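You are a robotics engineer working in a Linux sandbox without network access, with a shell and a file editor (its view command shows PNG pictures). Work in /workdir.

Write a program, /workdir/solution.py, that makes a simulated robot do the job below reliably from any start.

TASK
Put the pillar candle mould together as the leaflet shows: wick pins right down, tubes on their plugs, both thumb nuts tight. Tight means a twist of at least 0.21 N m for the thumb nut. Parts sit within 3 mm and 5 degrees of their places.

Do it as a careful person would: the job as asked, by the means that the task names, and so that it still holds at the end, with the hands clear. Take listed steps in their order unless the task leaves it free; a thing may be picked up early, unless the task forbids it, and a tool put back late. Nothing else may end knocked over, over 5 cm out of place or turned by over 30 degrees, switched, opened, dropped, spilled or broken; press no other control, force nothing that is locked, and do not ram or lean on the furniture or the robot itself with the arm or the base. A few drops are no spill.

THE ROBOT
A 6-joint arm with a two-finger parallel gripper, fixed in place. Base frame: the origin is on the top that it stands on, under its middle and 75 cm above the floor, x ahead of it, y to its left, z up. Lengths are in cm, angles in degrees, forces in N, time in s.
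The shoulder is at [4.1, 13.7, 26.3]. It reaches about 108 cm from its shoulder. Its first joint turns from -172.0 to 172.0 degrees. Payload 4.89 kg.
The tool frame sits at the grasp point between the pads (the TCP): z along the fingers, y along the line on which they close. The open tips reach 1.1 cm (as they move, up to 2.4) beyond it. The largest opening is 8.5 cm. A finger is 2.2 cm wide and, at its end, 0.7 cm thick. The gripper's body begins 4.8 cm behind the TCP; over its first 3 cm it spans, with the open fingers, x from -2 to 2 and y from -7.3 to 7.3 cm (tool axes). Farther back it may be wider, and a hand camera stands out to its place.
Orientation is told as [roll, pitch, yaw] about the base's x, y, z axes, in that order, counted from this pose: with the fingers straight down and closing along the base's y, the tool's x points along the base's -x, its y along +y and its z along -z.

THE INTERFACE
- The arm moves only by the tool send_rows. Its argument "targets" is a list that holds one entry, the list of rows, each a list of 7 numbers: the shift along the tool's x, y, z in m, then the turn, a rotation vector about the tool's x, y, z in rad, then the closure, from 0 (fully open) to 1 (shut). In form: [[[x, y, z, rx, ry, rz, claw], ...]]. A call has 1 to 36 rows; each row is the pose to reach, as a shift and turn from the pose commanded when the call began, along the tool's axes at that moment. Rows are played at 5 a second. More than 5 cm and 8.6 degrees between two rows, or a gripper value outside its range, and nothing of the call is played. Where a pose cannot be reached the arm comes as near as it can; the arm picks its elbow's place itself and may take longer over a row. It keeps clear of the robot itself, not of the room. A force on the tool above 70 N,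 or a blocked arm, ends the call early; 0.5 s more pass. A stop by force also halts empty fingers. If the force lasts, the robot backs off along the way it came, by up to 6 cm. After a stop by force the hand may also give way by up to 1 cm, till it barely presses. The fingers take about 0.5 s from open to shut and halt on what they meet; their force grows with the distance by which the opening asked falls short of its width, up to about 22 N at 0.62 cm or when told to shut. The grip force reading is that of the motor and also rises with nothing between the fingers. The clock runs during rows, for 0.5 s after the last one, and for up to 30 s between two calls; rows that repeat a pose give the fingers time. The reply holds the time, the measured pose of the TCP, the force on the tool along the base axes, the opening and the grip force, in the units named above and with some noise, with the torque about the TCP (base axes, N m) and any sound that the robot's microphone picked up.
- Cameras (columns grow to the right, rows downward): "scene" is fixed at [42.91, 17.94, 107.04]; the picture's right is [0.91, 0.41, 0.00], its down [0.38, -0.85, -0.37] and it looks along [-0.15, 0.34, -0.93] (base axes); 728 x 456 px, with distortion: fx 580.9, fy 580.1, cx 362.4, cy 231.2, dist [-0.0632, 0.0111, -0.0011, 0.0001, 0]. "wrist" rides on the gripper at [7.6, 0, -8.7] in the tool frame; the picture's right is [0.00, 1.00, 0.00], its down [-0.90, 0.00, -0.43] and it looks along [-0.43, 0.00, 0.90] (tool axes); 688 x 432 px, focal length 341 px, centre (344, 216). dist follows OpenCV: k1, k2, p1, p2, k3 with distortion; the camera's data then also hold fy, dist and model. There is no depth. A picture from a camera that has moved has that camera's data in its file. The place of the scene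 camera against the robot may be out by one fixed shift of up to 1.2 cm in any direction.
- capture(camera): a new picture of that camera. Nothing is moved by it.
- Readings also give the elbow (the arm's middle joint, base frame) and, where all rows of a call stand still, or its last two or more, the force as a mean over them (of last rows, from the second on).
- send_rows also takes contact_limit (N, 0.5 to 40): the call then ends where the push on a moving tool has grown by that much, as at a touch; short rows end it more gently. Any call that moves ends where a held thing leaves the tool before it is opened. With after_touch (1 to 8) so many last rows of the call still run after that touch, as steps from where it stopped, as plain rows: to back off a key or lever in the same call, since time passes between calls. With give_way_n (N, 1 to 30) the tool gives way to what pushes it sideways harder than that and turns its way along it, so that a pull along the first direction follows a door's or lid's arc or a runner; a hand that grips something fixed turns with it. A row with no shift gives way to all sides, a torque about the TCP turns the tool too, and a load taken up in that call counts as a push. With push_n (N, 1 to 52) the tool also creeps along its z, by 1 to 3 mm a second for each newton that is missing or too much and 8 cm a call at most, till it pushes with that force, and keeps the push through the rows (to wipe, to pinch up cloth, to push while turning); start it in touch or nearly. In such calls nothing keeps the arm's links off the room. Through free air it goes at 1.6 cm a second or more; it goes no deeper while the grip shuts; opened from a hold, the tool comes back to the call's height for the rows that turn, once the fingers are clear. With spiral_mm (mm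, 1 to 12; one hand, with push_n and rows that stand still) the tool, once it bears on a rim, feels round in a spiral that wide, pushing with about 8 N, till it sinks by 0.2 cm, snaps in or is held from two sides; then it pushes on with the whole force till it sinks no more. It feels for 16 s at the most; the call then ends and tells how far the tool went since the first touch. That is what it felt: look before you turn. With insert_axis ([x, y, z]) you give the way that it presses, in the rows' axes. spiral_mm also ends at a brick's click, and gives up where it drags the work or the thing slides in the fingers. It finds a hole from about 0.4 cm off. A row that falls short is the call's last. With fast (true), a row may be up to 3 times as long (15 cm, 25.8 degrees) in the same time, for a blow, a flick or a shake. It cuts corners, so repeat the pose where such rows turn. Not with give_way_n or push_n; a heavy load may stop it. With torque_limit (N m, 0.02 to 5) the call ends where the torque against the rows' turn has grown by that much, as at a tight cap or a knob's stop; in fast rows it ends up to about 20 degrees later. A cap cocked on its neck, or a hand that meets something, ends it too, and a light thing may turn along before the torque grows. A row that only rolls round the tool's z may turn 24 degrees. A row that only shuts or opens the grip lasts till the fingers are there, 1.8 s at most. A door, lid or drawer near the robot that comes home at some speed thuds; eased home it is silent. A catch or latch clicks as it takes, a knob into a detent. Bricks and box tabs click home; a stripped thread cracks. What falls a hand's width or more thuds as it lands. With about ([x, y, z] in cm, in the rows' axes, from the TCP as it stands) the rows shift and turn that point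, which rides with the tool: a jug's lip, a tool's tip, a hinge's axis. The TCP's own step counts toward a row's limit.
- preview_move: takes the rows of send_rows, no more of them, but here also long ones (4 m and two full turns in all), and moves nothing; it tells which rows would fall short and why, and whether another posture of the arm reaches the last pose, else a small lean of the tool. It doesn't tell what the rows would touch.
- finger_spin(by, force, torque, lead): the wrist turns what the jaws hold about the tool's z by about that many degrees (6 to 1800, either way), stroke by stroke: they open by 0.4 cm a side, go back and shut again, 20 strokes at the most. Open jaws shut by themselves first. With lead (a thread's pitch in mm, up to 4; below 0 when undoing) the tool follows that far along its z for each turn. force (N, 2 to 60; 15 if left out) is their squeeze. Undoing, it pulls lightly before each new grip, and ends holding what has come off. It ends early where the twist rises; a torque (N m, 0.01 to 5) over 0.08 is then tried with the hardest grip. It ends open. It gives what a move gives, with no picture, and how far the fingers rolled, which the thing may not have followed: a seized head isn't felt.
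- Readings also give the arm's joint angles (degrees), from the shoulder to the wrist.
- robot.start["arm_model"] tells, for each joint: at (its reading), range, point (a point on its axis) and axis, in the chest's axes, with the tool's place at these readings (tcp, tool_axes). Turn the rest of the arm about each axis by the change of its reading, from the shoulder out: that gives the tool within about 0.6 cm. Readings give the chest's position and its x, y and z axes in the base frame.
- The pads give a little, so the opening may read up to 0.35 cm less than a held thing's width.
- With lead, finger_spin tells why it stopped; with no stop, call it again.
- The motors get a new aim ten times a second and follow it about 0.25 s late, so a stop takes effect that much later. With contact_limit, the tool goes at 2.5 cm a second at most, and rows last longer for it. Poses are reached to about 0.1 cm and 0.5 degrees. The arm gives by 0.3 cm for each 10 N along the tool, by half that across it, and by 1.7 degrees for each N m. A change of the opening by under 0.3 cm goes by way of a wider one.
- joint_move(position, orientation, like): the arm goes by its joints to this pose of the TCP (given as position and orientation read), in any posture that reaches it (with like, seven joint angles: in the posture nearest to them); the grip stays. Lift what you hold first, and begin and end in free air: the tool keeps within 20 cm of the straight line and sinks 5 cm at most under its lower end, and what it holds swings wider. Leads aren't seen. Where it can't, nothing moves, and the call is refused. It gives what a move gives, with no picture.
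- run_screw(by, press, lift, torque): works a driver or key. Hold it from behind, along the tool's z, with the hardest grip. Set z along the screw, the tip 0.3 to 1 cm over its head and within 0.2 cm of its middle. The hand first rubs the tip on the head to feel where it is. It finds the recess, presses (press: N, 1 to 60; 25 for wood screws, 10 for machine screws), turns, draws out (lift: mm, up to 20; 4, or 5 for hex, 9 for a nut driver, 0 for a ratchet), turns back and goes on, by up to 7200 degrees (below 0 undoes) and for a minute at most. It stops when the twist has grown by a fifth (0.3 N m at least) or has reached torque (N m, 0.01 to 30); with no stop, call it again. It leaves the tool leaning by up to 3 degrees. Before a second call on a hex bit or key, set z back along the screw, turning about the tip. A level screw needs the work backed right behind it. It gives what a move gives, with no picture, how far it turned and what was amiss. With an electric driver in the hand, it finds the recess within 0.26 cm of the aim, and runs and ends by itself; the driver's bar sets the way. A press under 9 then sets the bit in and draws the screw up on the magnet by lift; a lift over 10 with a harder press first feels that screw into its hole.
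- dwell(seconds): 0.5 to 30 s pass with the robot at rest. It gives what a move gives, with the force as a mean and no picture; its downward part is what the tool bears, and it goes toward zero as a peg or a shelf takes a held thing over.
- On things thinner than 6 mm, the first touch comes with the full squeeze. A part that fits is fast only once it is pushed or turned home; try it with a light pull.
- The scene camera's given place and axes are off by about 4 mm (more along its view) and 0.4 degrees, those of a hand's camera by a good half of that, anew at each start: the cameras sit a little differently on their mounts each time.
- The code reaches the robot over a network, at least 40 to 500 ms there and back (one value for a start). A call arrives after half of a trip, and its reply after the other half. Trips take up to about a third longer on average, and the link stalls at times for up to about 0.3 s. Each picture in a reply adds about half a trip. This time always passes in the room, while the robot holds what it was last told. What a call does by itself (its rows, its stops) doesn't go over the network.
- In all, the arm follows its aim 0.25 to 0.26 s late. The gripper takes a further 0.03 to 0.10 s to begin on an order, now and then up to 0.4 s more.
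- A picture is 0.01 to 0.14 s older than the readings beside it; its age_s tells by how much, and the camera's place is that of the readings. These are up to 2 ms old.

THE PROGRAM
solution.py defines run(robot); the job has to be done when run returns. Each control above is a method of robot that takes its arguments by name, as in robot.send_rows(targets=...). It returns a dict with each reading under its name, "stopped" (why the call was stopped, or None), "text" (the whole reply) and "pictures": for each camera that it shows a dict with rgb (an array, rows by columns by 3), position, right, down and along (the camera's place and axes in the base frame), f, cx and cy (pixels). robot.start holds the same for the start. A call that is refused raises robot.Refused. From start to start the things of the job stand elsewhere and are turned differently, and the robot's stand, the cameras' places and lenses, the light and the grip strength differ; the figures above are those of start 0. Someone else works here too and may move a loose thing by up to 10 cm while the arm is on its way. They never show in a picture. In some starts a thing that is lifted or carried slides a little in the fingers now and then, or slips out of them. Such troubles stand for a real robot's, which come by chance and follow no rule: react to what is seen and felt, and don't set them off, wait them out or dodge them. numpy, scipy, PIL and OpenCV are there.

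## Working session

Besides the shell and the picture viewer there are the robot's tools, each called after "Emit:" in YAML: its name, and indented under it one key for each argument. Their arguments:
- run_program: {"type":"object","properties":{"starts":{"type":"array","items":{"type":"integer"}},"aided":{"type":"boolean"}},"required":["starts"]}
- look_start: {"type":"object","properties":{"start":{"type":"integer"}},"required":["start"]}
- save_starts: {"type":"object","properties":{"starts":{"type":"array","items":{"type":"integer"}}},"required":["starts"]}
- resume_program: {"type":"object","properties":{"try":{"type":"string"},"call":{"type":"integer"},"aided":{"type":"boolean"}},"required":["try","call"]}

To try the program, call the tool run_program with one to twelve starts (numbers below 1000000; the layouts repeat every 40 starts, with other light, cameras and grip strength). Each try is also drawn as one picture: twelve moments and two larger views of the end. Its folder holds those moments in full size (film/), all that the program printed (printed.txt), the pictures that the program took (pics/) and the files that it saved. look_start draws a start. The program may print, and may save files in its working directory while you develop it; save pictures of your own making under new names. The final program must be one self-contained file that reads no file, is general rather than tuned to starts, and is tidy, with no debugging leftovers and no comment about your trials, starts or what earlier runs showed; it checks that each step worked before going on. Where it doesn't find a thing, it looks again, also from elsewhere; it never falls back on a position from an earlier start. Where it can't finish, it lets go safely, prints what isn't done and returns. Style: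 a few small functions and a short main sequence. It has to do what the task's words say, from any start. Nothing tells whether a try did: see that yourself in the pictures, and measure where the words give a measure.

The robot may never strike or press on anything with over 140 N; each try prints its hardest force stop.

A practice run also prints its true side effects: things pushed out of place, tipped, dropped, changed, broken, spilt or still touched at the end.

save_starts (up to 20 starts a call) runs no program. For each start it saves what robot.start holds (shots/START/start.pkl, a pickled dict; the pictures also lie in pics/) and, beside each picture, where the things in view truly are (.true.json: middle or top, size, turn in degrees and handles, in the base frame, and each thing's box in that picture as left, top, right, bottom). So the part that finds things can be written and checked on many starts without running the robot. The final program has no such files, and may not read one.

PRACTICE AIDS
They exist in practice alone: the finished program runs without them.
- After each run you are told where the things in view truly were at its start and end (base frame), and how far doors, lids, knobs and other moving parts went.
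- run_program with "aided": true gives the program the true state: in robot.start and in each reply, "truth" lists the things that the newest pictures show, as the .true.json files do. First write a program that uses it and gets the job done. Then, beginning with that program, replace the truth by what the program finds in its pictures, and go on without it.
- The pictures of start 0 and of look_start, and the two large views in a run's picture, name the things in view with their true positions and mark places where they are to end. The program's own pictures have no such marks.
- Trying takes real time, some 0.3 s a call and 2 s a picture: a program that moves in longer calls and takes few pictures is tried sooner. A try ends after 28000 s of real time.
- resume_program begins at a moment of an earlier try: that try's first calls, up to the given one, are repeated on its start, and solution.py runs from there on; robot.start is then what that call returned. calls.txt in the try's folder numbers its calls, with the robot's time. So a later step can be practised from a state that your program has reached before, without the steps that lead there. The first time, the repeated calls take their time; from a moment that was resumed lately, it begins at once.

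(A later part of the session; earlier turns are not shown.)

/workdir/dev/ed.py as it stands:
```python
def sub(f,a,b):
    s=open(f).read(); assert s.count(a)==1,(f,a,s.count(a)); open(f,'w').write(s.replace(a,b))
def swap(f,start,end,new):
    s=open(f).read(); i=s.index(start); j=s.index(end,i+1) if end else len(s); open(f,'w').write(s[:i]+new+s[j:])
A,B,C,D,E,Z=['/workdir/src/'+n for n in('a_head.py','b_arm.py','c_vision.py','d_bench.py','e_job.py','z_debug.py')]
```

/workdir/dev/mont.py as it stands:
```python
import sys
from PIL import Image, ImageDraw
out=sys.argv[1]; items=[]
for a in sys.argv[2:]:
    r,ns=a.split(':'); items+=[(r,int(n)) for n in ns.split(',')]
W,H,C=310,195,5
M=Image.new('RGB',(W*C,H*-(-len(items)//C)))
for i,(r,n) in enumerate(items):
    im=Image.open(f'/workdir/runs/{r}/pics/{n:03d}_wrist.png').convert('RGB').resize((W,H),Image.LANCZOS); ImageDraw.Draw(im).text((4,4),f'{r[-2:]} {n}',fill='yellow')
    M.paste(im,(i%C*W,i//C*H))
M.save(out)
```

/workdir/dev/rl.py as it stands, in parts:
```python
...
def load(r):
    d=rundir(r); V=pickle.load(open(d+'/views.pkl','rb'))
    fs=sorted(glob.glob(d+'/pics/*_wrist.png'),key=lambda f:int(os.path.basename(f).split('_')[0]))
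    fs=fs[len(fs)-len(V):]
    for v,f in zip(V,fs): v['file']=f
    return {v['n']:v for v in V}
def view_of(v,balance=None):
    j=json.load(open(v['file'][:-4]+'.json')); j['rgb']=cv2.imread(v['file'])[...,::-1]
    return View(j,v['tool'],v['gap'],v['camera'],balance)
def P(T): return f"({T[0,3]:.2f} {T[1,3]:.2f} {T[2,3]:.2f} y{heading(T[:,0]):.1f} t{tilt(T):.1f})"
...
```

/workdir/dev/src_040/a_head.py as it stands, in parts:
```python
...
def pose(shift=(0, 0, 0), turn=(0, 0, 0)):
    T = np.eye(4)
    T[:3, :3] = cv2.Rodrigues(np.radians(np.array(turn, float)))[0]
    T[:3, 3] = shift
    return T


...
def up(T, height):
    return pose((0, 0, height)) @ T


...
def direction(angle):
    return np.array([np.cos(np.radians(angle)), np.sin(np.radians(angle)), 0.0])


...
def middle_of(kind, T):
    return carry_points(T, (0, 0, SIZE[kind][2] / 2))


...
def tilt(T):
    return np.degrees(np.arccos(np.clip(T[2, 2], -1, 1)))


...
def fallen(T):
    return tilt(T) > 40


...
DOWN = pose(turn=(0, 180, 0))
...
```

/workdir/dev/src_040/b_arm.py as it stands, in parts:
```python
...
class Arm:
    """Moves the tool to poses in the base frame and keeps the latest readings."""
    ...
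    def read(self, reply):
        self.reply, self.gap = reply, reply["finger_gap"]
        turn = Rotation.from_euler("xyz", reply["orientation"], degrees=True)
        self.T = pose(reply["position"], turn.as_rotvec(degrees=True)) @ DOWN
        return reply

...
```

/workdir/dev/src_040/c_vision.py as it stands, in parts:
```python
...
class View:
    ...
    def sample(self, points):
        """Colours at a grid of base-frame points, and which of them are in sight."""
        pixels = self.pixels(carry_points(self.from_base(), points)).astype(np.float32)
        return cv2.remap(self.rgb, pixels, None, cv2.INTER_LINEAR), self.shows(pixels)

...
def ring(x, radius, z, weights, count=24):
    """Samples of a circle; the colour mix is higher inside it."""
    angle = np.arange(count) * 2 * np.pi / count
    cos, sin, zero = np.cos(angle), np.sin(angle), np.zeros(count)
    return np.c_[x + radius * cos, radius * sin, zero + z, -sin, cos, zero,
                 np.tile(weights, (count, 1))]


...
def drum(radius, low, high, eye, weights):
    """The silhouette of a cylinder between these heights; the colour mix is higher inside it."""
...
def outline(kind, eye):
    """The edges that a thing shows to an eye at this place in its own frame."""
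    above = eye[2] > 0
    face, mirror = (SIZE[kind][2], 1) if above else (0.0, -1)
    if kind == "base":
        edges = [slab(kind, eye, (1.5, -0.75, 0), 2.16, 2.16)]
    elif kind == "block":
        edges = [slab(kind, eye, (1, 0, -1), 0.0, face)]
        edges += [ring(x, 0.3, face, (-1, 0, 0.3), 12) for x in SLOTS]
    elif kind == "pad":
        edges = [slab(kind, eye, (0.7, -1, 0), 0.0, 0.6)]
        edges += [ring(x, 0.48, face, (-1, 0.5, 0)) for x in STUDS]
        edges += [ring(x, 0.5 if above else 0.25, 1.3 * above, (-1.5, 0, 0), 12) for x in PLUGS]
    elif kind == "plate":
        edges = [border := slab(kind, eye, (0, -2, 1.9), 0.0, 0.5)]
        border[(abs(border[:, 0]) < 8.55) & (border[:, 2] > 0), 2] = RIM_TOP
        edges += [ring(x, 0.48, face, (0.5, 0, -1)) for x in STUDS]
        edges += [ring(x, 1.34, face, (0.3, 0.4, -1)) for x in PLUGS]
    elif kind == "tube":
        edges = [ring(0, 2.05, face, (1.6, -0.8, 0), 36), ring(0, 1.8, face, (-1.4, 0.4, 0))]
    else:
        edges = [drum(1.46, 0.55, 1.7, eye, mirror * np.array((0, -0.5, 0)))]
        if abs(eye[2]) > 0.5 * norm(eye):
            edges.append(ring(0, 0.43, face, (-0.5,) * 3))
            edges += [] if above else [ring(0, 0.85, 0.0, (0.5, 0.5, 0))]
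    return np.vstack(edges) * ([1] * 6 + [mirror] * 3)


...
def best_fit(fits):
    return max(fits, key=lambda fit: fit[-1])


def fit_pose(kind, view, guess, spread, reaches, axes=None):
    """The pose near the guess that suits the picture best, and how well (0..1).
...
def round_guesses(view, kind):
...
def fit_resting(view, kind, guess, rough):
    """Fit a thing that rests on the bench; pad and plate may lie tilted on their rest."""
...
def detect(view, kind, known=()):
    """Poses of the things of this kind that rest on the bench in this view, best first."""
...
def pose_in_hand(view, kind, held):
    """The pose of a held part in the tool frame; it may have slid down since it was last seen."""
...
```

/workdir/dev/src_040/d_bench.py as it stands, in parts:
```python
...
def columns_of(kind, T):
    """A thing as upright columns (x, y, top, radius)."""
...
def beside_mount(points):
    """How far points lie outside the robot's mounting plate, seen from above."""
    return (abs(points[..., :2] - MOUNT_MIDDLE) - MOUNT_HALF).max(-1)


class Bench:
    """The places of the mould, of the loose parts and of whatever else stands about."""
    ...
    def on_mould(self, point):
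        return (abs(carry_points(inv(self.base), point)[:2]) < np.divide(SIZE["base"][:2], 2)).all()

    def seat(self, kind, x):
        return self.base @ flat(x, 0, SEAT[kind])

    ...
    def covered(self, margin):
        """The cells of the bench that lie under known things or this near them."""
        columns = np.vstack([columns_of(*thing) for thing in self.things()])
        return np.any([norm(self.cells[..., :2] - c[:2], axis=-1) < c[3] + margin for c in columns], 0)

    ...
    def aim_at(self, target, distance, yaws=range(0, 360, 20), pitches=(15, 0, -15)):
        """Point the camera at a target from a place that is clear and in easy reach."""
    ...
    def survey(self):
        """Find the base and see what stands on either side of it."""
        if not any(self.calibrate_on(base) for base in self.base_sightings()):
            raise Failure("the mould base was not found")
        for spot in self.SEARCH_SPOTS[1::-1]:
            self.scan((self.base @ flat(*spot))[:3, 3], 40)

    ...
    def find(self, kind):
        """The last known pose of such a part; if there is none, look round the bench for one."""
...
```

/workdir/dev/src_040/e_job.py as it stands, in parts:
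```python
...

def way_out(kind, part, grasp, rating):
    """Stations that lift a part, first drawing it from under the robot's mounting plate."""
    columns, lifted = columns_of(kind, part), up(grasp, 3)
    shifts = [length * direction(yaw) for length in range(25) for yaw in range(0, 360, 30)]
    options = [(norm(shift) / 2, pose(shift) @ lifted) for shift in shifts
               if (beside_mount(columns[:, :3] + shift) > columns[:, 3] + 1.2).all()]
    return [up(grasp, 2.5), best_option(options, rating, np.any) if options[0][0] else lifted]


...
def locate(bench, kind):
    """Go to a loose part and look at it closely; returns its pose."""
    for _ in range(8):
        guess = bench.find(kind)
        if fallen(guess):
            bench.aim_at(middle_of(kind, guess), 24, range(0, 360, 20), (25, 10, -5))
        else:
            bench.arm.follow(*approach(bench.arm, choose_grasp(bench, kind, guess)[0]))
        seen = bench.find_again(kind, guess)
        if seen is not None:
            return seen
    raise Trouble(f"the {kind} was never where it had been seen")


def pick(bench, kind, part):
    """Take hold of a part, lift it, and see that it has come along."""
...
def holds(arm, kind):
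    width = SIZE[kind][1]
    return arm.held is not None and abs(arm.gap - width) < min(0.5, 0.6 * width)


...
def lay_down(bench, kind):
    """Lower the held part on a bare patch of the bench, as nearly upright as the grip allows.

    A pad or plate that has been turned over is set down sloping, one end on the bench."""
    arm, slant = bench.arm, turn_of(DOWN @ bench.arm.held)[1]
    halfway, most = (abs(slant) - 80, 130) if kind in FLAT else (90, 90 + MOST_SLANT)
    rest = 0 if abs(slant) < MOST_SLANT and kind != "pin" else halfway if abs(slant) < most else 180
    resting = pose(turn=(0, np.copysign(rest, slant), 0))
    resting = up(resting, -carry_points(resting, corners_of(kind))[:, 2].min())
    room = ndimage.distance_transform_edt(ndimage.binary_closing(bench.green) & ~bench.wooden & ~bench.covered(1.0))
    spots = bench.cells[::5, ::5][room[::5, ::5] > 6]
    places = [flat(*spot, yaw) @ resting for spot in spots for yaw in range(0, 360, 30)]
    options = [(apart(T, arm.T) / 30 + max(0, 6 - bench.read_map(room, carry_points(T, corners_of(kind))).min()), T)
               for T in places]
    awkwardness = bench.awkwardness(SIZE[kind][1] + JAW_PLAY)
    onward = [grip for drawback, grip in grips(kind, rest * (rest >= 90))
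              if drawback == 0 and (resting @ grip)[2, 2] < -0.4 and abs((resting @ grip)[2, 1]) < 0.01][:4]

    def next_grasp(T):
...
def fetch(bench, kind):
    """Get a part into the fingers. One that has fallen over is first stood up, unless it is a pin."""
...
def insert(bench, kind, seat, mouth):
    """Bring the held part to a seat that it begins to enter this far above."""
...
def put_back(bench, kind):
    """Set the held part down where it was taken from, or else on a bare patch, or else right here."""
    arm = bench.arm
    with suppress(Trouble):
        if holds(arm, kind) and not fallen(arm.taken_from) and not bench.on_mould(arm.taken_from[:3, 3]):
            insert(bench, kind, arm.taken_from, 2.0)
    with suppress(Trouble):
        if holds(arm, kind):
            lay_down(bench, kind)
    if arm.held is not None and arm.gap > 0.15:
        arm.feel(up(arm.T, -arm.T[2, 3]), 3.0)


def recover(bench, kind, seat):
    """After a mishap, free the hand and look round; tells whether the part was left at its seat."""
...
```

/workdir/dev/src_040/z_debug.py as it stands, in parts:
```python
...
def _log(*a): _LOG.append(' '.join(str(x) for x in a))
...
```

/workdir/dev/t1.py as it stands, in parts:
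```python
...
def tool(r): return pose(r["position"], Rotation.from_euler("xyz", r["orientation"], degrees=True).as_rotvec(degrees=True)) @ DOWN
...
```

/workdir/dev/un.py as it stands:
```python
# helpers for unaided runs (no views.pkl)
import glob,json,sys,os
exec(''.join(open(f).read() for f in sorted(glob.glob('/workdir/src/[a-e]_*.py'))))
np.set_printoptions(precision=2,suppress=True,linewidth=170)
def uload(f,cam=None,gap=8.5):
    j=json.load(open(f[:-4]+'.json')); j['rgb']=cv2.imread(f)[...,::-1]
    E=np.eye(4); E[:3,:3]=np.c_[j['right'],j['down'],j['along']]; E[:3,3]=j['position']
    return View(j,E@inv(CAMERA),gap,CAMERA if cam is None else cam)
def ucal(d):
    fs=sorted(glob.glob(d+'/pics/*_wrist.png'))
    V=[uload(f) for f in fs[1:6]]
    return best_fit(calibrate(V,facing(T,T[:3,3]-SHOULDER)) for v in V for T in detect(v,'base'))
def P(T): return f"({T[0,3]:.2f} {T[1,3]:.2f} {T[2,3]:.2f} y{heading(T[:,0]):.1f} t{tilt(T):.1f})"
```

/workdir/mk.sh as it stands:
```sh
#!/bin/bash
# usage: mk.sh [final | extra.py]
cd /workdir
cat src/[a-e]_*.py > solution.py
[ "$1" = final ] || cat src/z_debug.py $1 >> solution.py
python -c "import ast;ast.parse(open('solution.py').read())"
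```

```bash
cd /workdir && cat > dev/t33.py <<'E'
# nut detection over all logged open-hand views: hits, wrong rests, false finds; in-hand and on-stud matches
import sys
__name__='x'
exec(open('/workdir/dev/rl.py').read())
hit=miss=0; wrong=[]; false=[]; hand=[]; stud=[]; fall=[0,0]
for d in [d for r in sys.argv[1:] for d in sorted(glob.glob(f'/workdir/runs/{r}_*'))]:
    try: V=load(os.path.basename(d))
    except Exception: continue
    for n,v in V.items():
        view=view_of(v); tr=[t for t in v['truth'] if t['name']=='nut']
        if v['by']=='see_in_hand':
            if v['loc'].get('kind')=='nut' and tilt(DOWN@v['held'])<30:
                hand.append(fit_pose('nut',view,view.tool@pose_in_hand(view,'nut',v['held']),(0.05,0.02,0.2,0,0.1,0),(4,2.5,2))[1])
            continue
        if v['base'] is None: continue
        F=detect(view,'nut')
        for t in tr:
            if t['centre'][2]<2 and view.sample(np.array(t['centre'])+ring(0,2.2,0,(0,0,0))[None,:,:3])[1].all():
                m=[T for T in F if norm(middle_of('nut',T)-t['centre'])<1.5]
                hit+=bool(m); miss+=not m
                if t['tilt']>20: fall[not m]+=1
                if m and abs(tilt(m[0])-t['tilt'])>25: wrong.append((os.path.basename(d),n,v['by'],t['tilt']))
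        for T in F:
            c=middle_of('nut',T)
            if all(norm(c-t['centre'])>1.5 for t in tr): false.append((os.path.basename(d),n,P(T)))
print('hit',hit,'miss',miss,'fallen hit/miss',fall,'wrong',len(wrong),wrong[:12],'false',len(false),false[:12]); print('hand',np.percentile(hand,[0,1,5,50]))
E
python dev/t33.py 033 034 037 040 > /tmp/before.txt 2>&1 &
sleep 5
python - <<'E'
exec(open('/workdir/dev/ed.py').read())
sub(C,"drum(1.46, 0.55","drum(1.47, 0.55")
sub(C,"ring(0, 0.43, face","ring(0, 0.455, face")
sub(E,'''    """Go to a loose part and look at it closely; returns its pose."""
    for _ in range(8):
        guess = bench.find(kind)
        if fallen(guess):
            bench.aim_at(middle_of(kind, guess), 24, range(0, 360, 20), (25, 10, -5))
''','''    """Go to a loose part and look at it closely, from elsewhere if it was missed before; returns its pose."""
    for _ in range(8):
        guess = bench.find(kind)
        doubts = bench.doubts(kind, guess)
        if fallen(guess) or doubts:
            bench.aim_at(middle_of(kind, guess), 24 + 3 * doubts, range(0, 360, 20), (25, 10, -5))
''')
E
python dev/t33.py 033 034 037 040 > /tmp/after.txt 2>&1; wait; cat /tmp/before.txt /tmp/after.txt
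```

```text
hit 1246 miss 26 fallen hit/miss [4, 0] wrong 1 [('037_start52', 49, 'look_at', 0)] false 2 [('033_start30', 5, '(12.34 -19.90 0.62 y-176.4 t47.0)'), ('034_start46', 8, '(34.37 -32.15 0.62 y91.4 t47.0)')]
hand [0.45 0.46 0.52 0.65]
hit 1249 miss 23 fallen hit/miss [4, 0] wrong 1 [('037_start52', 49, 'look_at', 0)] false 2 [('033_start30', 5, '(12.34 -19.90 0.62 y-176.6 t47.0)'), ('034_start46', 8, '(34.36 -32.15 0.62 y91.5 t47.0)')]
hand [0.61 0.63 0.64 0.74]
```

```bash
cd /workdir && python dev/t31.py 029 032 033 034 037 040 | sed -n '/^nut/,$p' & cd /workdir && python - <<'E'
exec(open('/workdir/dev/un.py').read())
d='/workdir/runs/042_start94'; cam,base,m=ucal(d)
for n in (254,312,318,261):
    v=uload(f'{d}/pics/{n}_wrist.png',cam)
    print(n,[P(T) for T in detect(v,'nut')],round(best_fit(fit_resting(v,'nut',g,True) for g in round_guesses(v,'nut'))[1],2))
E
wait
cd /workdir; for s in 100 104 111; do echo $s $(ls runs/042_start$s/pics/*wrist.png | xargs -n1 basename | sed 's/_wrist.png//' | tr '\n' ','); done
```

```text
254 ['(21.50 66.36 0.00 y-0.0 t0.0)'] 0.85
312 ['(21.54 66.34 0.00 y-0.0 t0.0)'] 0.83
318 ['(21.50 66.39 0.00 y-0.0 t0.0)'] 0.85
261 ['(8.25 55.02 -0.00 y0.0 t0.0)'] 0.9
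nut 143 [0.77 0.8  0.88 0.92 0.97]
    0.73 wrong 0.45 032_start16 #265 t0 d20
    0.77 wrong 0.50 029_start14 #252 t0 d25
    0.77 wrong 0.53 033_start30 #214 t0 d19
    0.77 wrong 0.50 034_start76 #348 t0 d19
    0.77 wrong 0.38 040_start56 #327 t0 d19
    0.80 wrong 0.45 029_start13 #274 t0 d20
 least margins
    0.77 wrong 0.53 033_start30 #214 t0 d19
    0.77 wrong 0.50 029_start14 #252 t0 d25
    0.77 wrong 0.50 034_start76 #348 t0 d19
    0.73 wrong 0.45 032_start16 #265 t0 d20
    0.87 wrong 0.58 037_start42 #253 t0 d19
    0.83 wrong 0.53 034_start7 #320 t0 d20
    0.85 wrong 0.53 032_start33 #248 t0 d19
    0.90 wrong 0.58 034_start76 #327 t180 d24
100 000,002,007,010,015,018,022,026,030,039,043,064,068,076,080,092,101,109,113,123,132,140,143,154,163,170,174,186,189,197,204,208,211,217,221,233,236,243,255,259,266,269,278,285,299,302,313,316,323,326,337,346,353,356,367,380,396,403,415,425,433,
104 000,004,008,011,015,018,022,026,030,039,043,063,067,075,079,092,101,110,113,124,133,141,145,156,165,168,176,179,190,193,201,204,215,218,225,228,238,242,252,255,261,266,273,279,285,290,296,301,320,332,335,338,350,353,363,366,374,377,388,391,398,401,414,427,441,452,461,469,477,
111 000,004,008,011,015,018,022,026,030,038,043,057,073,076,084,088,098,108,118,121,132,141,148,151,161,170,181,184,187,195,198,210,213,221,224,234,237,245,248,257,266,275,279,289,293,304,307,310,318,321,337,345,351,354,363,375,388,399,410,419,429,
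```

```bash
cd /workdir && python dev/mont.py v_r1.png 042_start100:186,189,197,204,208,211,217,221,233,236,243,255,259,266,269 042_start104:242,252,255,261,266,273,279,285,290,296,301,320,332,335,338,350,353,363,366,374
```

```text
(no output)
```

View /workdir/v_r1.png

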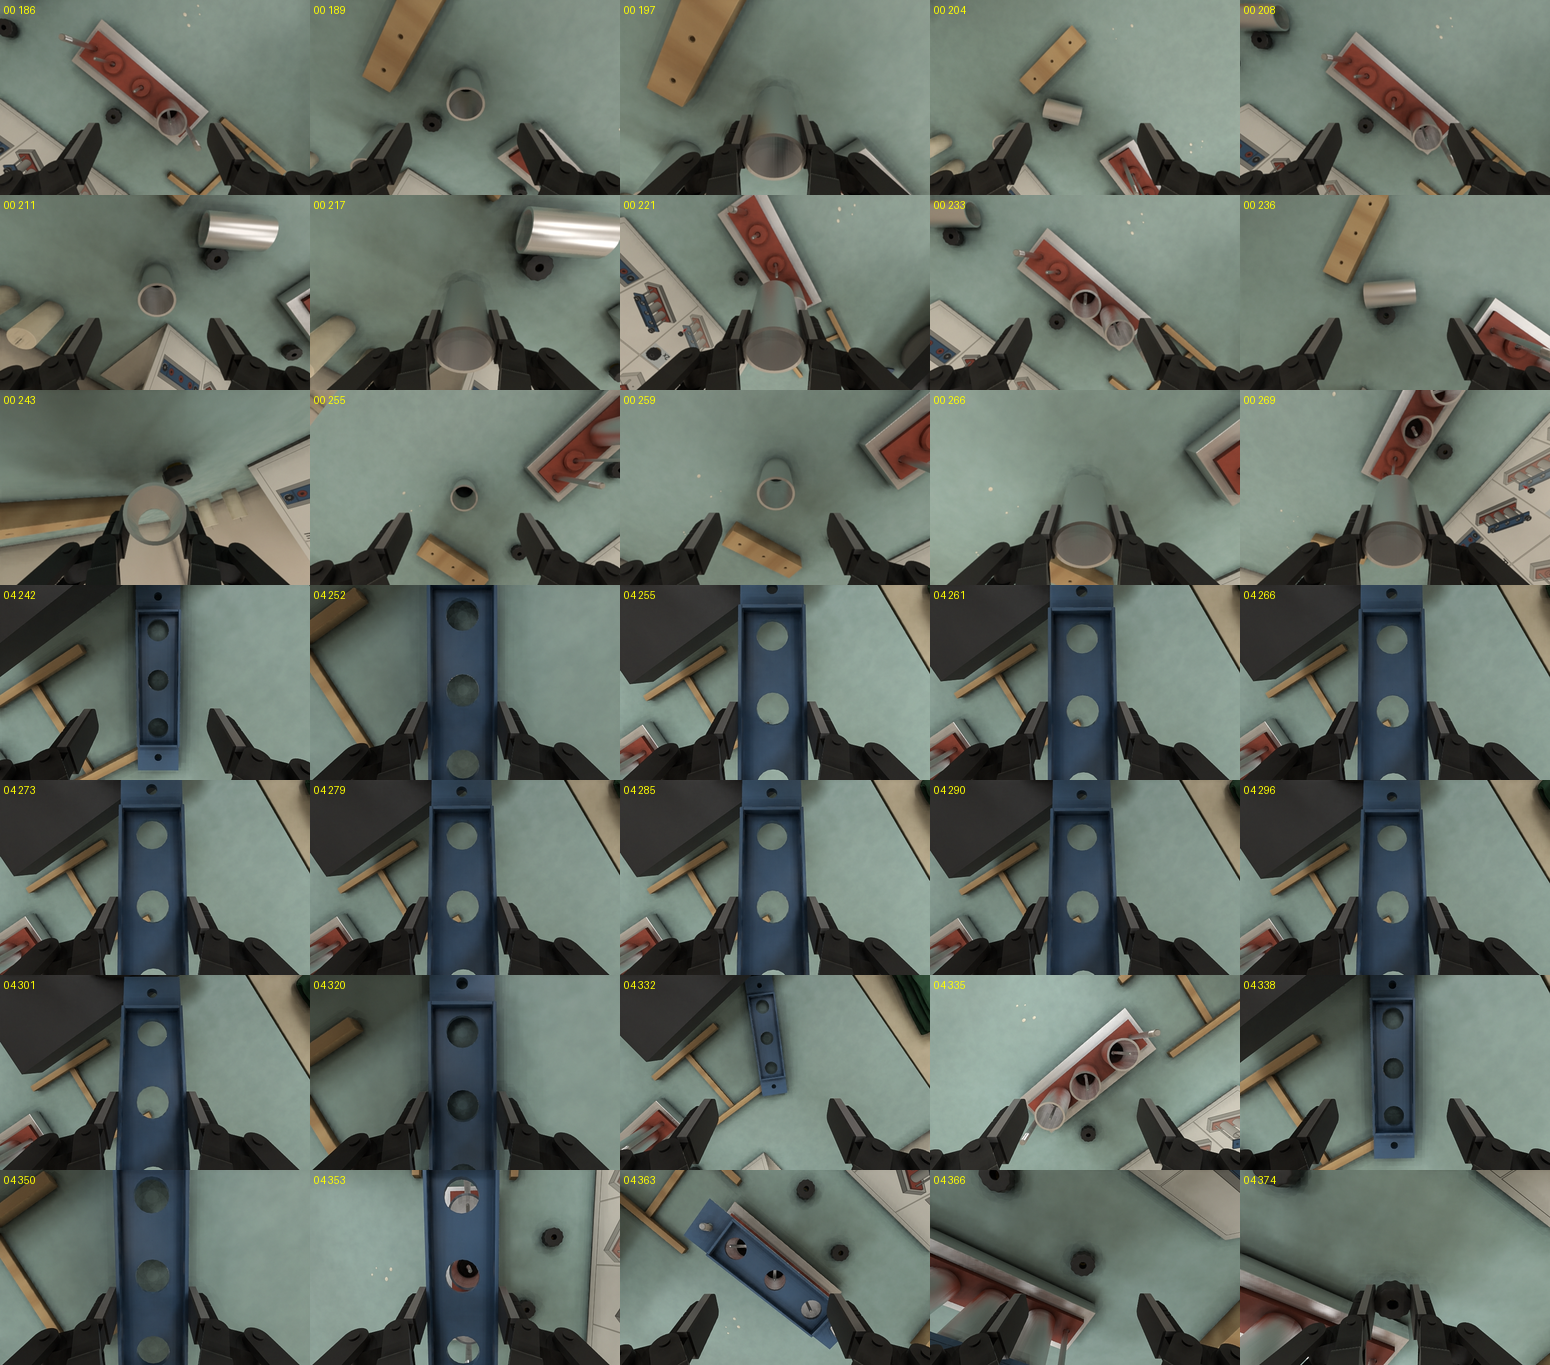

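```bash
cd /workdir && python - <<'E'
exec(open('/workdir/dev/ed.py').read())
sub(E,'''def way_out(kind, part, grasp, rating):
    """Stations that lift a part, first drawing it from under the robot's mounting plate."""
    columns, lifted = columns_of(kind, part), up(grasp, 3)
    shifts = [length * direction(yaw) for length in range(25) for yaw in range(0, 360, 30)]
    options = [(norm(shift) / 2, pose(shift) @ lifted) for shift in shifts
               if (beside_mount(columns[:, :3] + shift) > columns[:, 3] + 1.2).all()]
''','''def clears_mount(kind, part):
    """Whether a part can go straight up or down here without meeting the robot's mounting plate."""
    columns = columns_of(kind, part)
    return (beside_mount(columns) > columns[:, 3] + 1.2).all()


def way_out(kind, part, grasp, rating):
    """Stations that lift a part, first drawing it from under the robot's mounting plate."""
    lifted = up(grasp, 3)
    shifts = [(length, pose(length * direction(yaw))) for length in range(25) for yaw in range(0, 360, 30)]
    options = [(length / 2, shift @ lifted) for length, shift in shifts if clears_mount(kind, shift @ part)]
''')
sub(E,'''    room = ndimage.distance_transform_edt(ndimage.binary_closing(bench.green) & ~bench.wooden & ~bench.covered(1.0))
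''','''    taken = bench.wooden | bench.covered(1.0) | (beside_mount(bench.cells) < 0)
    room = ndimage.distance_transform_edt(ndimage.binary_closing(bench.green) & ~taken)
''')
sub(E,'''    arm = bench.arm
    with suppress(Trouble):
        if holds(arm, kind) and not fallen(arm.taken_from) and not bench.on_mould(arm.taken_from[:3, 3]):
            insert(bench, kind, arm.taken_from, 2.0)
''','''    arm, spot = bench.arm, bench.arm.taken_from
    with suppress(Trouble):
        if holds(arm, kind) and clears_mount(kind, spot) and not fallen(spot) and not bench.on_mould(spot[:3, 3]):
            insert(bench, kind, spot, 2.0)
''')
E
cat > dev/x_putback.py <<'E'
def _dev(robot):
    bench = Bench(Arm(robot)); bench.survey()
    for kind in ('plate', 'pad'):
        fetch(bench, kind)
        _log('* clears', clears_mount(kind, bench.arm.taken_from), '#', robot.n)
        recover(bench, kind, bench.seat(kind, 0))
        _log('* put back', '#', robot.n)
    for kind in ('plate', 'pad', 'pin', 'tube', 'nut'):
        for _ in range(2):
            bench.misses += [middle_of(kind, T) for T in bench.loose[kind]]
            T = locate(bench, kind)
            tr = min((t for t in robot.truth if t['name'] == kind), key=lambda t: norm(middle_of(kind, T) - t['centre']))
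            _log('* again', kind, bench.doubts(kind, T), middle_of(kind, T) - tr['centre'], '#', robot.n)
        pick(bench, kind, T)
        recover(bench, kind, bench.seat(kind, 0))
E
./mk.sh dev/x_putback.py
```

```text
(no output)
```

Emit:
run_program:
  starts: [104,91,92,100]
  aided: true

```text
start 104: the program ran to its end; ended at 343 s after 222 calls; force stops 0; side effects: none; picture: runs/043_start104/film.png
truly, at the start (base frame, cm): red sealing pad middle [22.5, -25.7, 1.9], turned -3.0 degrees; blue pouring plate middle [23.9, -5.5, 1.3], turned -32.0 degrees; wick pin middle [31.0, -78.8, 6.1], turned -81.0 degrees; mould tube middle [6.8, -59.8, 3.8], turned -173.0 degrees; wick pin middle [36.0, -78.0, 6.1], turned -81.0 degrees; mould tube middle [18.6, -66.6, 3.8], turned -90.0 degrees; wick pin middle [40.9, -77.2, 6.1], turned -81.0 degrees; mould tube middle [31.4, -66.1, 3.8], turned -57.0 degrees; thumb nut middle [36.6, -40.1, 0.9], turned -90.0 degrees; thumb nut middle [32.5, -52.1, 0.9], turned 21.0 degrees; mould base middle [22.8, -44.6, 6.2], turned -90.0 degrees
truly, at the end (base frame, cm): red sealing pad middle [6.0, -74.9, 0.7], turned -30.0 degrees; blue pouring plate middle [36.1, -0.1, 0.7], turned -30.0 degrees; wick pin middle [31.0, -78.8, 6.1], turned -81.0 degrees; mould tube middle [6.9, -59.9, 3.8], turned -173.0 degrees; wick pin middle [36.1, -78.0, 6.1], turned -80.0 degrees; mould tube middle [18.6, -66.6, 3.8], turned -90.0 degrees; wick pin middle [40.9, -77.2, 6.1], turned -81.0 degrees; mould tube middle [31.4, -66.1, 3.8], turned -57.0 degrees; thumb nut middle [36.6, -40.1, 0.9], turned -90.0 degrees; thumb nut middle [32.5, -52.1, 0.9], turned 21.0 degrees; mould base middle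 [22.8, -44.6, 6.2], turned -90.0 degrees; plate rest middle [22.7, -21.2, 0.6], turned -92.0 degrees; leaflet middle [53.2, -44.6, 13.3], turned -90.0 degrees; pin block middle [36.1, -78.0, 1.3], turned -80.0 degrees

start 91: the program ran to its end; ended at 387 s after 254 calls; force stops 0; side effects: none; picture: runs/043_start91/film.png
truly, at the start (base frame, cm): red sealing pad middle [25.5, -25.5, 1.9], turned 5.0 degrees; blue pouring plate middle [23.9, -2.3, 0.7], turned -77.0 degrees; wick pin middle [20.1, -74.1, 6.1], turned -86.0 degrees; mould tube middle [11.9, -68.1, 3.8], turned -48.0 degrees; wick pin middle [25.1, -73.8, 6.1], turned -86.0 degrees; mould tube middle [19.2, -63.5, 3.8], turned 14.0 degrees; wick pin middle [30.1, -73.4, 6.1], turned -86.0 degrees; mould tube middle [28.3, -62.7, 3.8], turned 42.0 degrees; thumb nut middle [35.1, -44.4, 0.9], turned -159.0 degrees; thumb nut middle [36.2, -56.1, 0.9], turned -99.0 degrees; mould base middle [22.8, -44.6, 6.2], turned -90.0 degrees; pin block middle [25.2, -73.7, 1.3], turned -86.0 degrees
truly, at the end (base frame, cm): red sealing pad middle [41.1, -0.1, 0.7], turned -60.0 degrees; blue pouring plate middle [24.0, -2.3, 0.7], turned -77.0 degrees; wick pin middle [20.1, -74.1, 6.1], turned -86.0 degrees; mould tube middle [11.9, -68.1, 3.8], turned -48.0 degrees; wick pin middle [25.3, -73.6, 6.1], turned -87.0 degrees; mould tube middle [19.2, -63.5, 3.8], turned 14.0 degrees; wick pin middle [30.1, -73.4, 6.1], turned -86.0 degrees; mould tube middle [28.4, -62.8, 3.8], turned 57.0 degrees; thumb nut middle [35.3, -44.4, 0.9], turned -159.0 degrees; thumb nut middle [36.2, -56.1, 0.9], turned -99.0 degrees; mould base middle [22.8, -44.6, 6.2], turned -90.0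 degrees; leaflet middle [50.3, -37.8, 13.3], turned -92.0 degrees; plate rest middle [25.1, -20.9, 0.6], turned -85.0 degrees; pin block middle [25.2, -73.7, 1.3], turned -86.0 degrees

start 92: the program ran to its end; ended at 325 s after 221 calls; force stops 0; side effects: none; picture: runs/043_start92/film.png
truly, at the start (base frame, cm): red sealing pad middle [5.7, 34.5, 1.9], turned 139.0 degrees; blue pouring plate middle [-13.0, 25.2, 0.7], turned -1.0 degrees; wick pin middle [39.0, 80.8, 6.1], turned 31.0 degrees; mould tube middle [47.1, 52.4, 3.8], turned -48.0 degrees; wick pin middle [36.4, 85.1, 6.1], turned 31.0 degrees; mould tube middle [34.9, 74.6, 3.8], turned 77.0 degrees; wick pin middle [33.9, 89.4, 6.1], turned 31.0 degrees; mould tube middle [35.4, 62.6, 3.8], turned 22.0 degrees; thumb nut middle [12.6, 58.2, 0.9], turned -152.0 degrees; thumb nut middle [18.3, 66.1, 0.9], turned -1.0 degrees; mould base middle [19.0, 51.2, 6.2], turned 45.0 degrees; leaflet middle [-2.5, 72.3, 13.3], turned 44.0 degrees; plate rest middle [2.6, 31.0, 0.6], turned 49.0 degrees
truly, at the end (base frame, cm): red sealing pad middle [5.7, 34.5, 1.9], turned 139.0 degrees; blue pouring plate middle [-13.0, 25.2, 0.7], turned -2.0 degrees; wick pin middle [39.1, 80.9, 6.1], turned 32.0 degrees; mould tube middle [47.1, 52.4, 3.8], turned -48.0 degrees; wick pin middle [36.5, 85.1, 6.1], turned 31.0 degrees; mould tube middle [34.9, 74.6, 3.8], turned 77.0 degrees; wick pin middle [33.9, 89.4, 6.1], turned 31.0 degrees; mould tube middle [35.4, 62.7, 3.8], turned 22.0 degrees; thumb nut middle [12.7, 58.1, 0.9], turned -153.0 degrees; thumb nut middle [18.3, 66.1, 0.9], turned -1.0 degrees; mould base middle [19.0, 51.2, 6.2], turned 45.0 degrees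; leaflet middle [-2.5, 72.3, 13.3], turned 44.0 degrees; plate rest middle [2.7, 31.0, 0.6], turned 49.0 degrees; pin block middle [36.3, 85.2, 1.3], turned 31.0 degrees

start 100: the program ran to its end; ended at 386 s after 241 calls; force stops 0; side effects: none; picture: runs/043_start100/film.png
truly, at the start (base frame, cm): red sealing pad middle [41.0, 5.2, 1.9], turned -124.0 degrees; blue pouring plate middle [20.6, 13.6, 0.7], turned 2.0 degrees; wick pin middle [73.5, -41.6, 6.1], turned -36.0 degrees; mould tube middle [52.6, -29.9, 3.8], turned 113.0 degrees; wick pin middle [76.4, -37.5, 6.1], turned -36.0 degrees; mould tube middle [68.7, -30.9, 3.8], turned 104.0 degrees; wick pin middle [79.3, -33.4, 6.1], turned -36.0 degrees; mould tube middle [82.3, -21.0, 3.8], turned 158.0 degrees; thumb nut middle [57.3, -6.6, 0.9], turned -77.0 degrees; thumb nut middle [74.2, -24.1, 0.9], turned 126.0 degrees; mould base middle [51.2, -11.9, 6.2], turned -45.0 degrees; pin block middle [76.4, -37.4, 1.3], turned -36.0 degrees
truly, at the end (base frame, cm): red sealing pad middle [41.0, 5.3, 1.9], turned -124.0 degrees; blue pouring plate middle [31.0, 25.0, 0.7], turned 0.0 degrees; wick pin middle [73.5, -41.5, 6.1], turned -35.0 degrees; mould tube middle [52.6, -29.9, 3.8], turned 113.0 degrees; wick pin middle [76.3, -37.5, 6.1], turned -35.0 degrees; mould tube middle [68.7, -30.9, 3.8], turned 104.0 degrees; wick pin middle [79.3, -33.5, 6.1], turned -36.0 degrees; mould tube middle [82.3, -21.0, 3.8], turned 158.0 degrees; thumb nut middle [57.3, -6.7, 0.9], turned -77.0 degrees; thumb nut middle [74.2, -24.1, 0.9], turned 126.0 degrees; mould base middle [51.2, -11.9, 6.2], turned -45.0 degrees; leaflet middle [72.6, 9.1, 13.3], turned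 -46.0 degrees; plate rest middle [35.4, 8.1, 0.6], turned -45.0 degrees; pin block middle [76.4, -37.4, 1.3], turned -35.0 degrees
```

```bash
cd /workdir && ls runs/043_start104; for d in runs/043_*; do echo == $d; grep -h '^[*!]' $d/log.txt | grep -v calib | cut -c1-90 | tr '\n' ';' | tr -s ' '; echo; done
```

```text
calls.txt
film
film.png
log.txt
moves.pkl
pics
printed.txt
solution.py
views.pkl
== runs/043_start100
* picked plate [-1.43 -0.05 -3.23][ 0.46 -20.92 0.62] #40;* clears False # 40;* left -0.02;* laid plate #51;* put back # 58;* picked pad [-0.02 -0.03 -1.43][ 0.24 -0.26 0.01] #68;* clears True # 68;* left -0.01;* put back # 87;* again plate 1 [ 0.06 -0.05 -0.47] # 90;* again plate 2 [ 0.05 -0.03 -0.45] # 93;* picked plate [ 0.02 -0.03 -2.24][ 0.77 -0.77 0.22] #104;* left -0.01;* again pad 1 [ 0.02 -0.04 -0.37] # 128;* again pad 2 [ 0.02 -0.06 -0.37] # 131;* picked pad [ 0.01 -0.04 -1.56][-0.16 0.3 0.08] #137;* left -0.02;* again pin 1 [0.03 0.11 0. ] # 157;* again pin 2 [0. 0.12 0. ] # 160;* picked pin [ 0.07 0. -8.81][ 0. -0. 0.] #167;* left -0.01;* again tube 1 [-0.02 0. -0.05] # 185;* again tube 2 [-0.01 0.01 -0.05] # 188;* picked tube [ 0.01 -0.03 -5.99][ 0. 0.09 -0. ] #196;* left -0.01;* again nut 1 [ 0.07 0.05 -0.05] # 216;* again nut 2 [ 0.05 0.03 -0.05] # 219;* picked nut [ 0.02 -0.04 -2.81][ 0. -0.09 0. ] #226;* left -0.16;
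== runs/043_start104
* picked plate [-1.61 -0.02 -2.6 ][ 1.05 -20.83 0.43] #34;* clears False # 34;* laid plate #43;* put back # 50;* picked pad [-2.03 -0.04 -1.64][ 0.46 -0.12 0.51] #59;* clears False # 59;* laid pad #68;* put back # 75;* again plate 1 [-0.01 -0.03 -0.4 ] # 78;* again plate 2 [ 0.04 -0.05 -0.4 ] # 81;* picked plate [-0.06 -0.03 -2.16][ 0.39 -0.24 0.03] #90;* left 0.01;* again pad 1 [-0.01 -0.03 -0.32] # 110;* again pad 2 [-0.03 -0.01 -0.33] # 113;* picked pad [-0.03 -0.03 -2.12][-0.19 0.09 0. ] #120;* left 0.00;* again pin 1 [ 0.13 -0.01 -0. ] # 141;* again pin 2 [ 0.12 -0. 0. ] # 144;* picked pin [-0.02 0. -8.8 ][ 0. -0.1 0. ] #152;* left 0.01;* again tube 1 [-0.01 0.01 -0.05] # 170;* again tube 2 [-0. 0.01 -0.05] # 173;* picked tube [ 0.72 -0.04 -6.05][ 0. -6.84 0. ] #179;* left 0.16;* again nut 1 [-0.01 0.02 -0.05] # 197;* again nut 2 [-0.02 0.02 -0.05] # 200;* picked nut [-0.04 -0.03 -2.71][ 0. 0.2 -0. ] #207;* left -0.06;
== runs/043_start91
* picked plate [-0.8 -0.01 -3.6 ][ 0.35 -34.82 -0.04] #45;* clears True # 45;* left -0.04;* put back # 65;* picked pad [ 0.02 -0.02 -1.44][-0.43 -0.11 -0.1 ] #75;* clears False # 75;* laid pad #84;* put back # 91;* again plate 1 [-0.04 0.03 -0.4 ] # 94;* again plate 2 [-0.02 0.03 -0.41] # 97;* picked plate [-2.58 -0.04 -4.1 ][ -0.02 -27.51 0.36] #111;* left -0.03;* again pad 1 [-0.06 -0.01 -0.39] # 130;* again pad 2 [-0.03 0. -0.36] # 133;* picked pad [-0.11 -0.02 -2.09][ 0.18 -0.03 0.06] #140;* left 0.02;* again pin 1 [ 0.1 0.09 -0. ] # 165;* again pin 2 [0.09 0.1 0. ] # 168;* picked pin [ 0.03 0. -8.86][0. 0.1 0. ] #175;* left -0.01;* again tube 1 [ 0.03 -0.01 -0.05] # 194;* again tube 2 [ 0.03 0.01 -0.05] # 197;* picked tube [ 0.02 -0.01 -5.88][ 0. 0.08 -0. ] #204;* left 0.06;* again nut 1 [ 0.05 -0.02 -0.05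] # 228;* again nut 2 [ 0.06 -0.05 -0.05] # 231;* picked nut [ 0.03 -0.03 -2.82][ 0. -0.1 0. ] #238;* left -0.14;
== runs/043_start92
* picked plate [ 0.05 -0. -2.14][-0.07 -0.03 -0.17] #30;* clears True # 30;* left 0.03;* put back # 47;* picked pad [ 0. -0.01 -1.39][-0.06 0.01 -0.03] #57;* clears True # 57;* left 0.02;* put back # 72;* again plate 1 [ 0.02 0.04 -0.4 ] # 75;* again plate 2 [ 0.02 0.07 -0.38] # 78;* picked plate [-0.01 0. -2.08][ 0.42 -0.57 -0.04] #88;* left -0.04;* again pad 1 [ 0.05 0.03 -0.34] # 106;* again pad 2 [ 0.06 0.04 -0.33] # 109;* picked pad [ 2.05 -0. -1.22][ 0.21 -6.75 0.06] #116;* left 0.02;* again pin 1 [-0.08 0.11 -0. ] # 140;* again pin 2 [-0.08 0.08 0. ] # 143;* picked pin [-0. 0. -8.78][ 0. -0. 0.] #150;* left -0.01;* again tube 1 [ 0.01 0.07 -0.05] # 168;* again tube 2 [ 0.01 0.07 -0.05] # 171;* picked tube [ 0.02 -0.01 -5.9 ][ 0. -0.1 0. ] #178;* left 0.06;* again nut 1 [ 0.1 -0.02 -0.05] # 196;* again nut 2 [ 0.06 -0.01 -0.05] # 199;* picked nut [-0.01 0. -2.9 ][ 0. -0.19 0. ] #205;* left -0.09;
```

```bash
cd /workdir && ./mk.sh final && cp -r src dev/src_044 && awk 'length>120' solution.py | wc -l && grep -c "_log\|truth" solution.py
```

```text
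0
0
```

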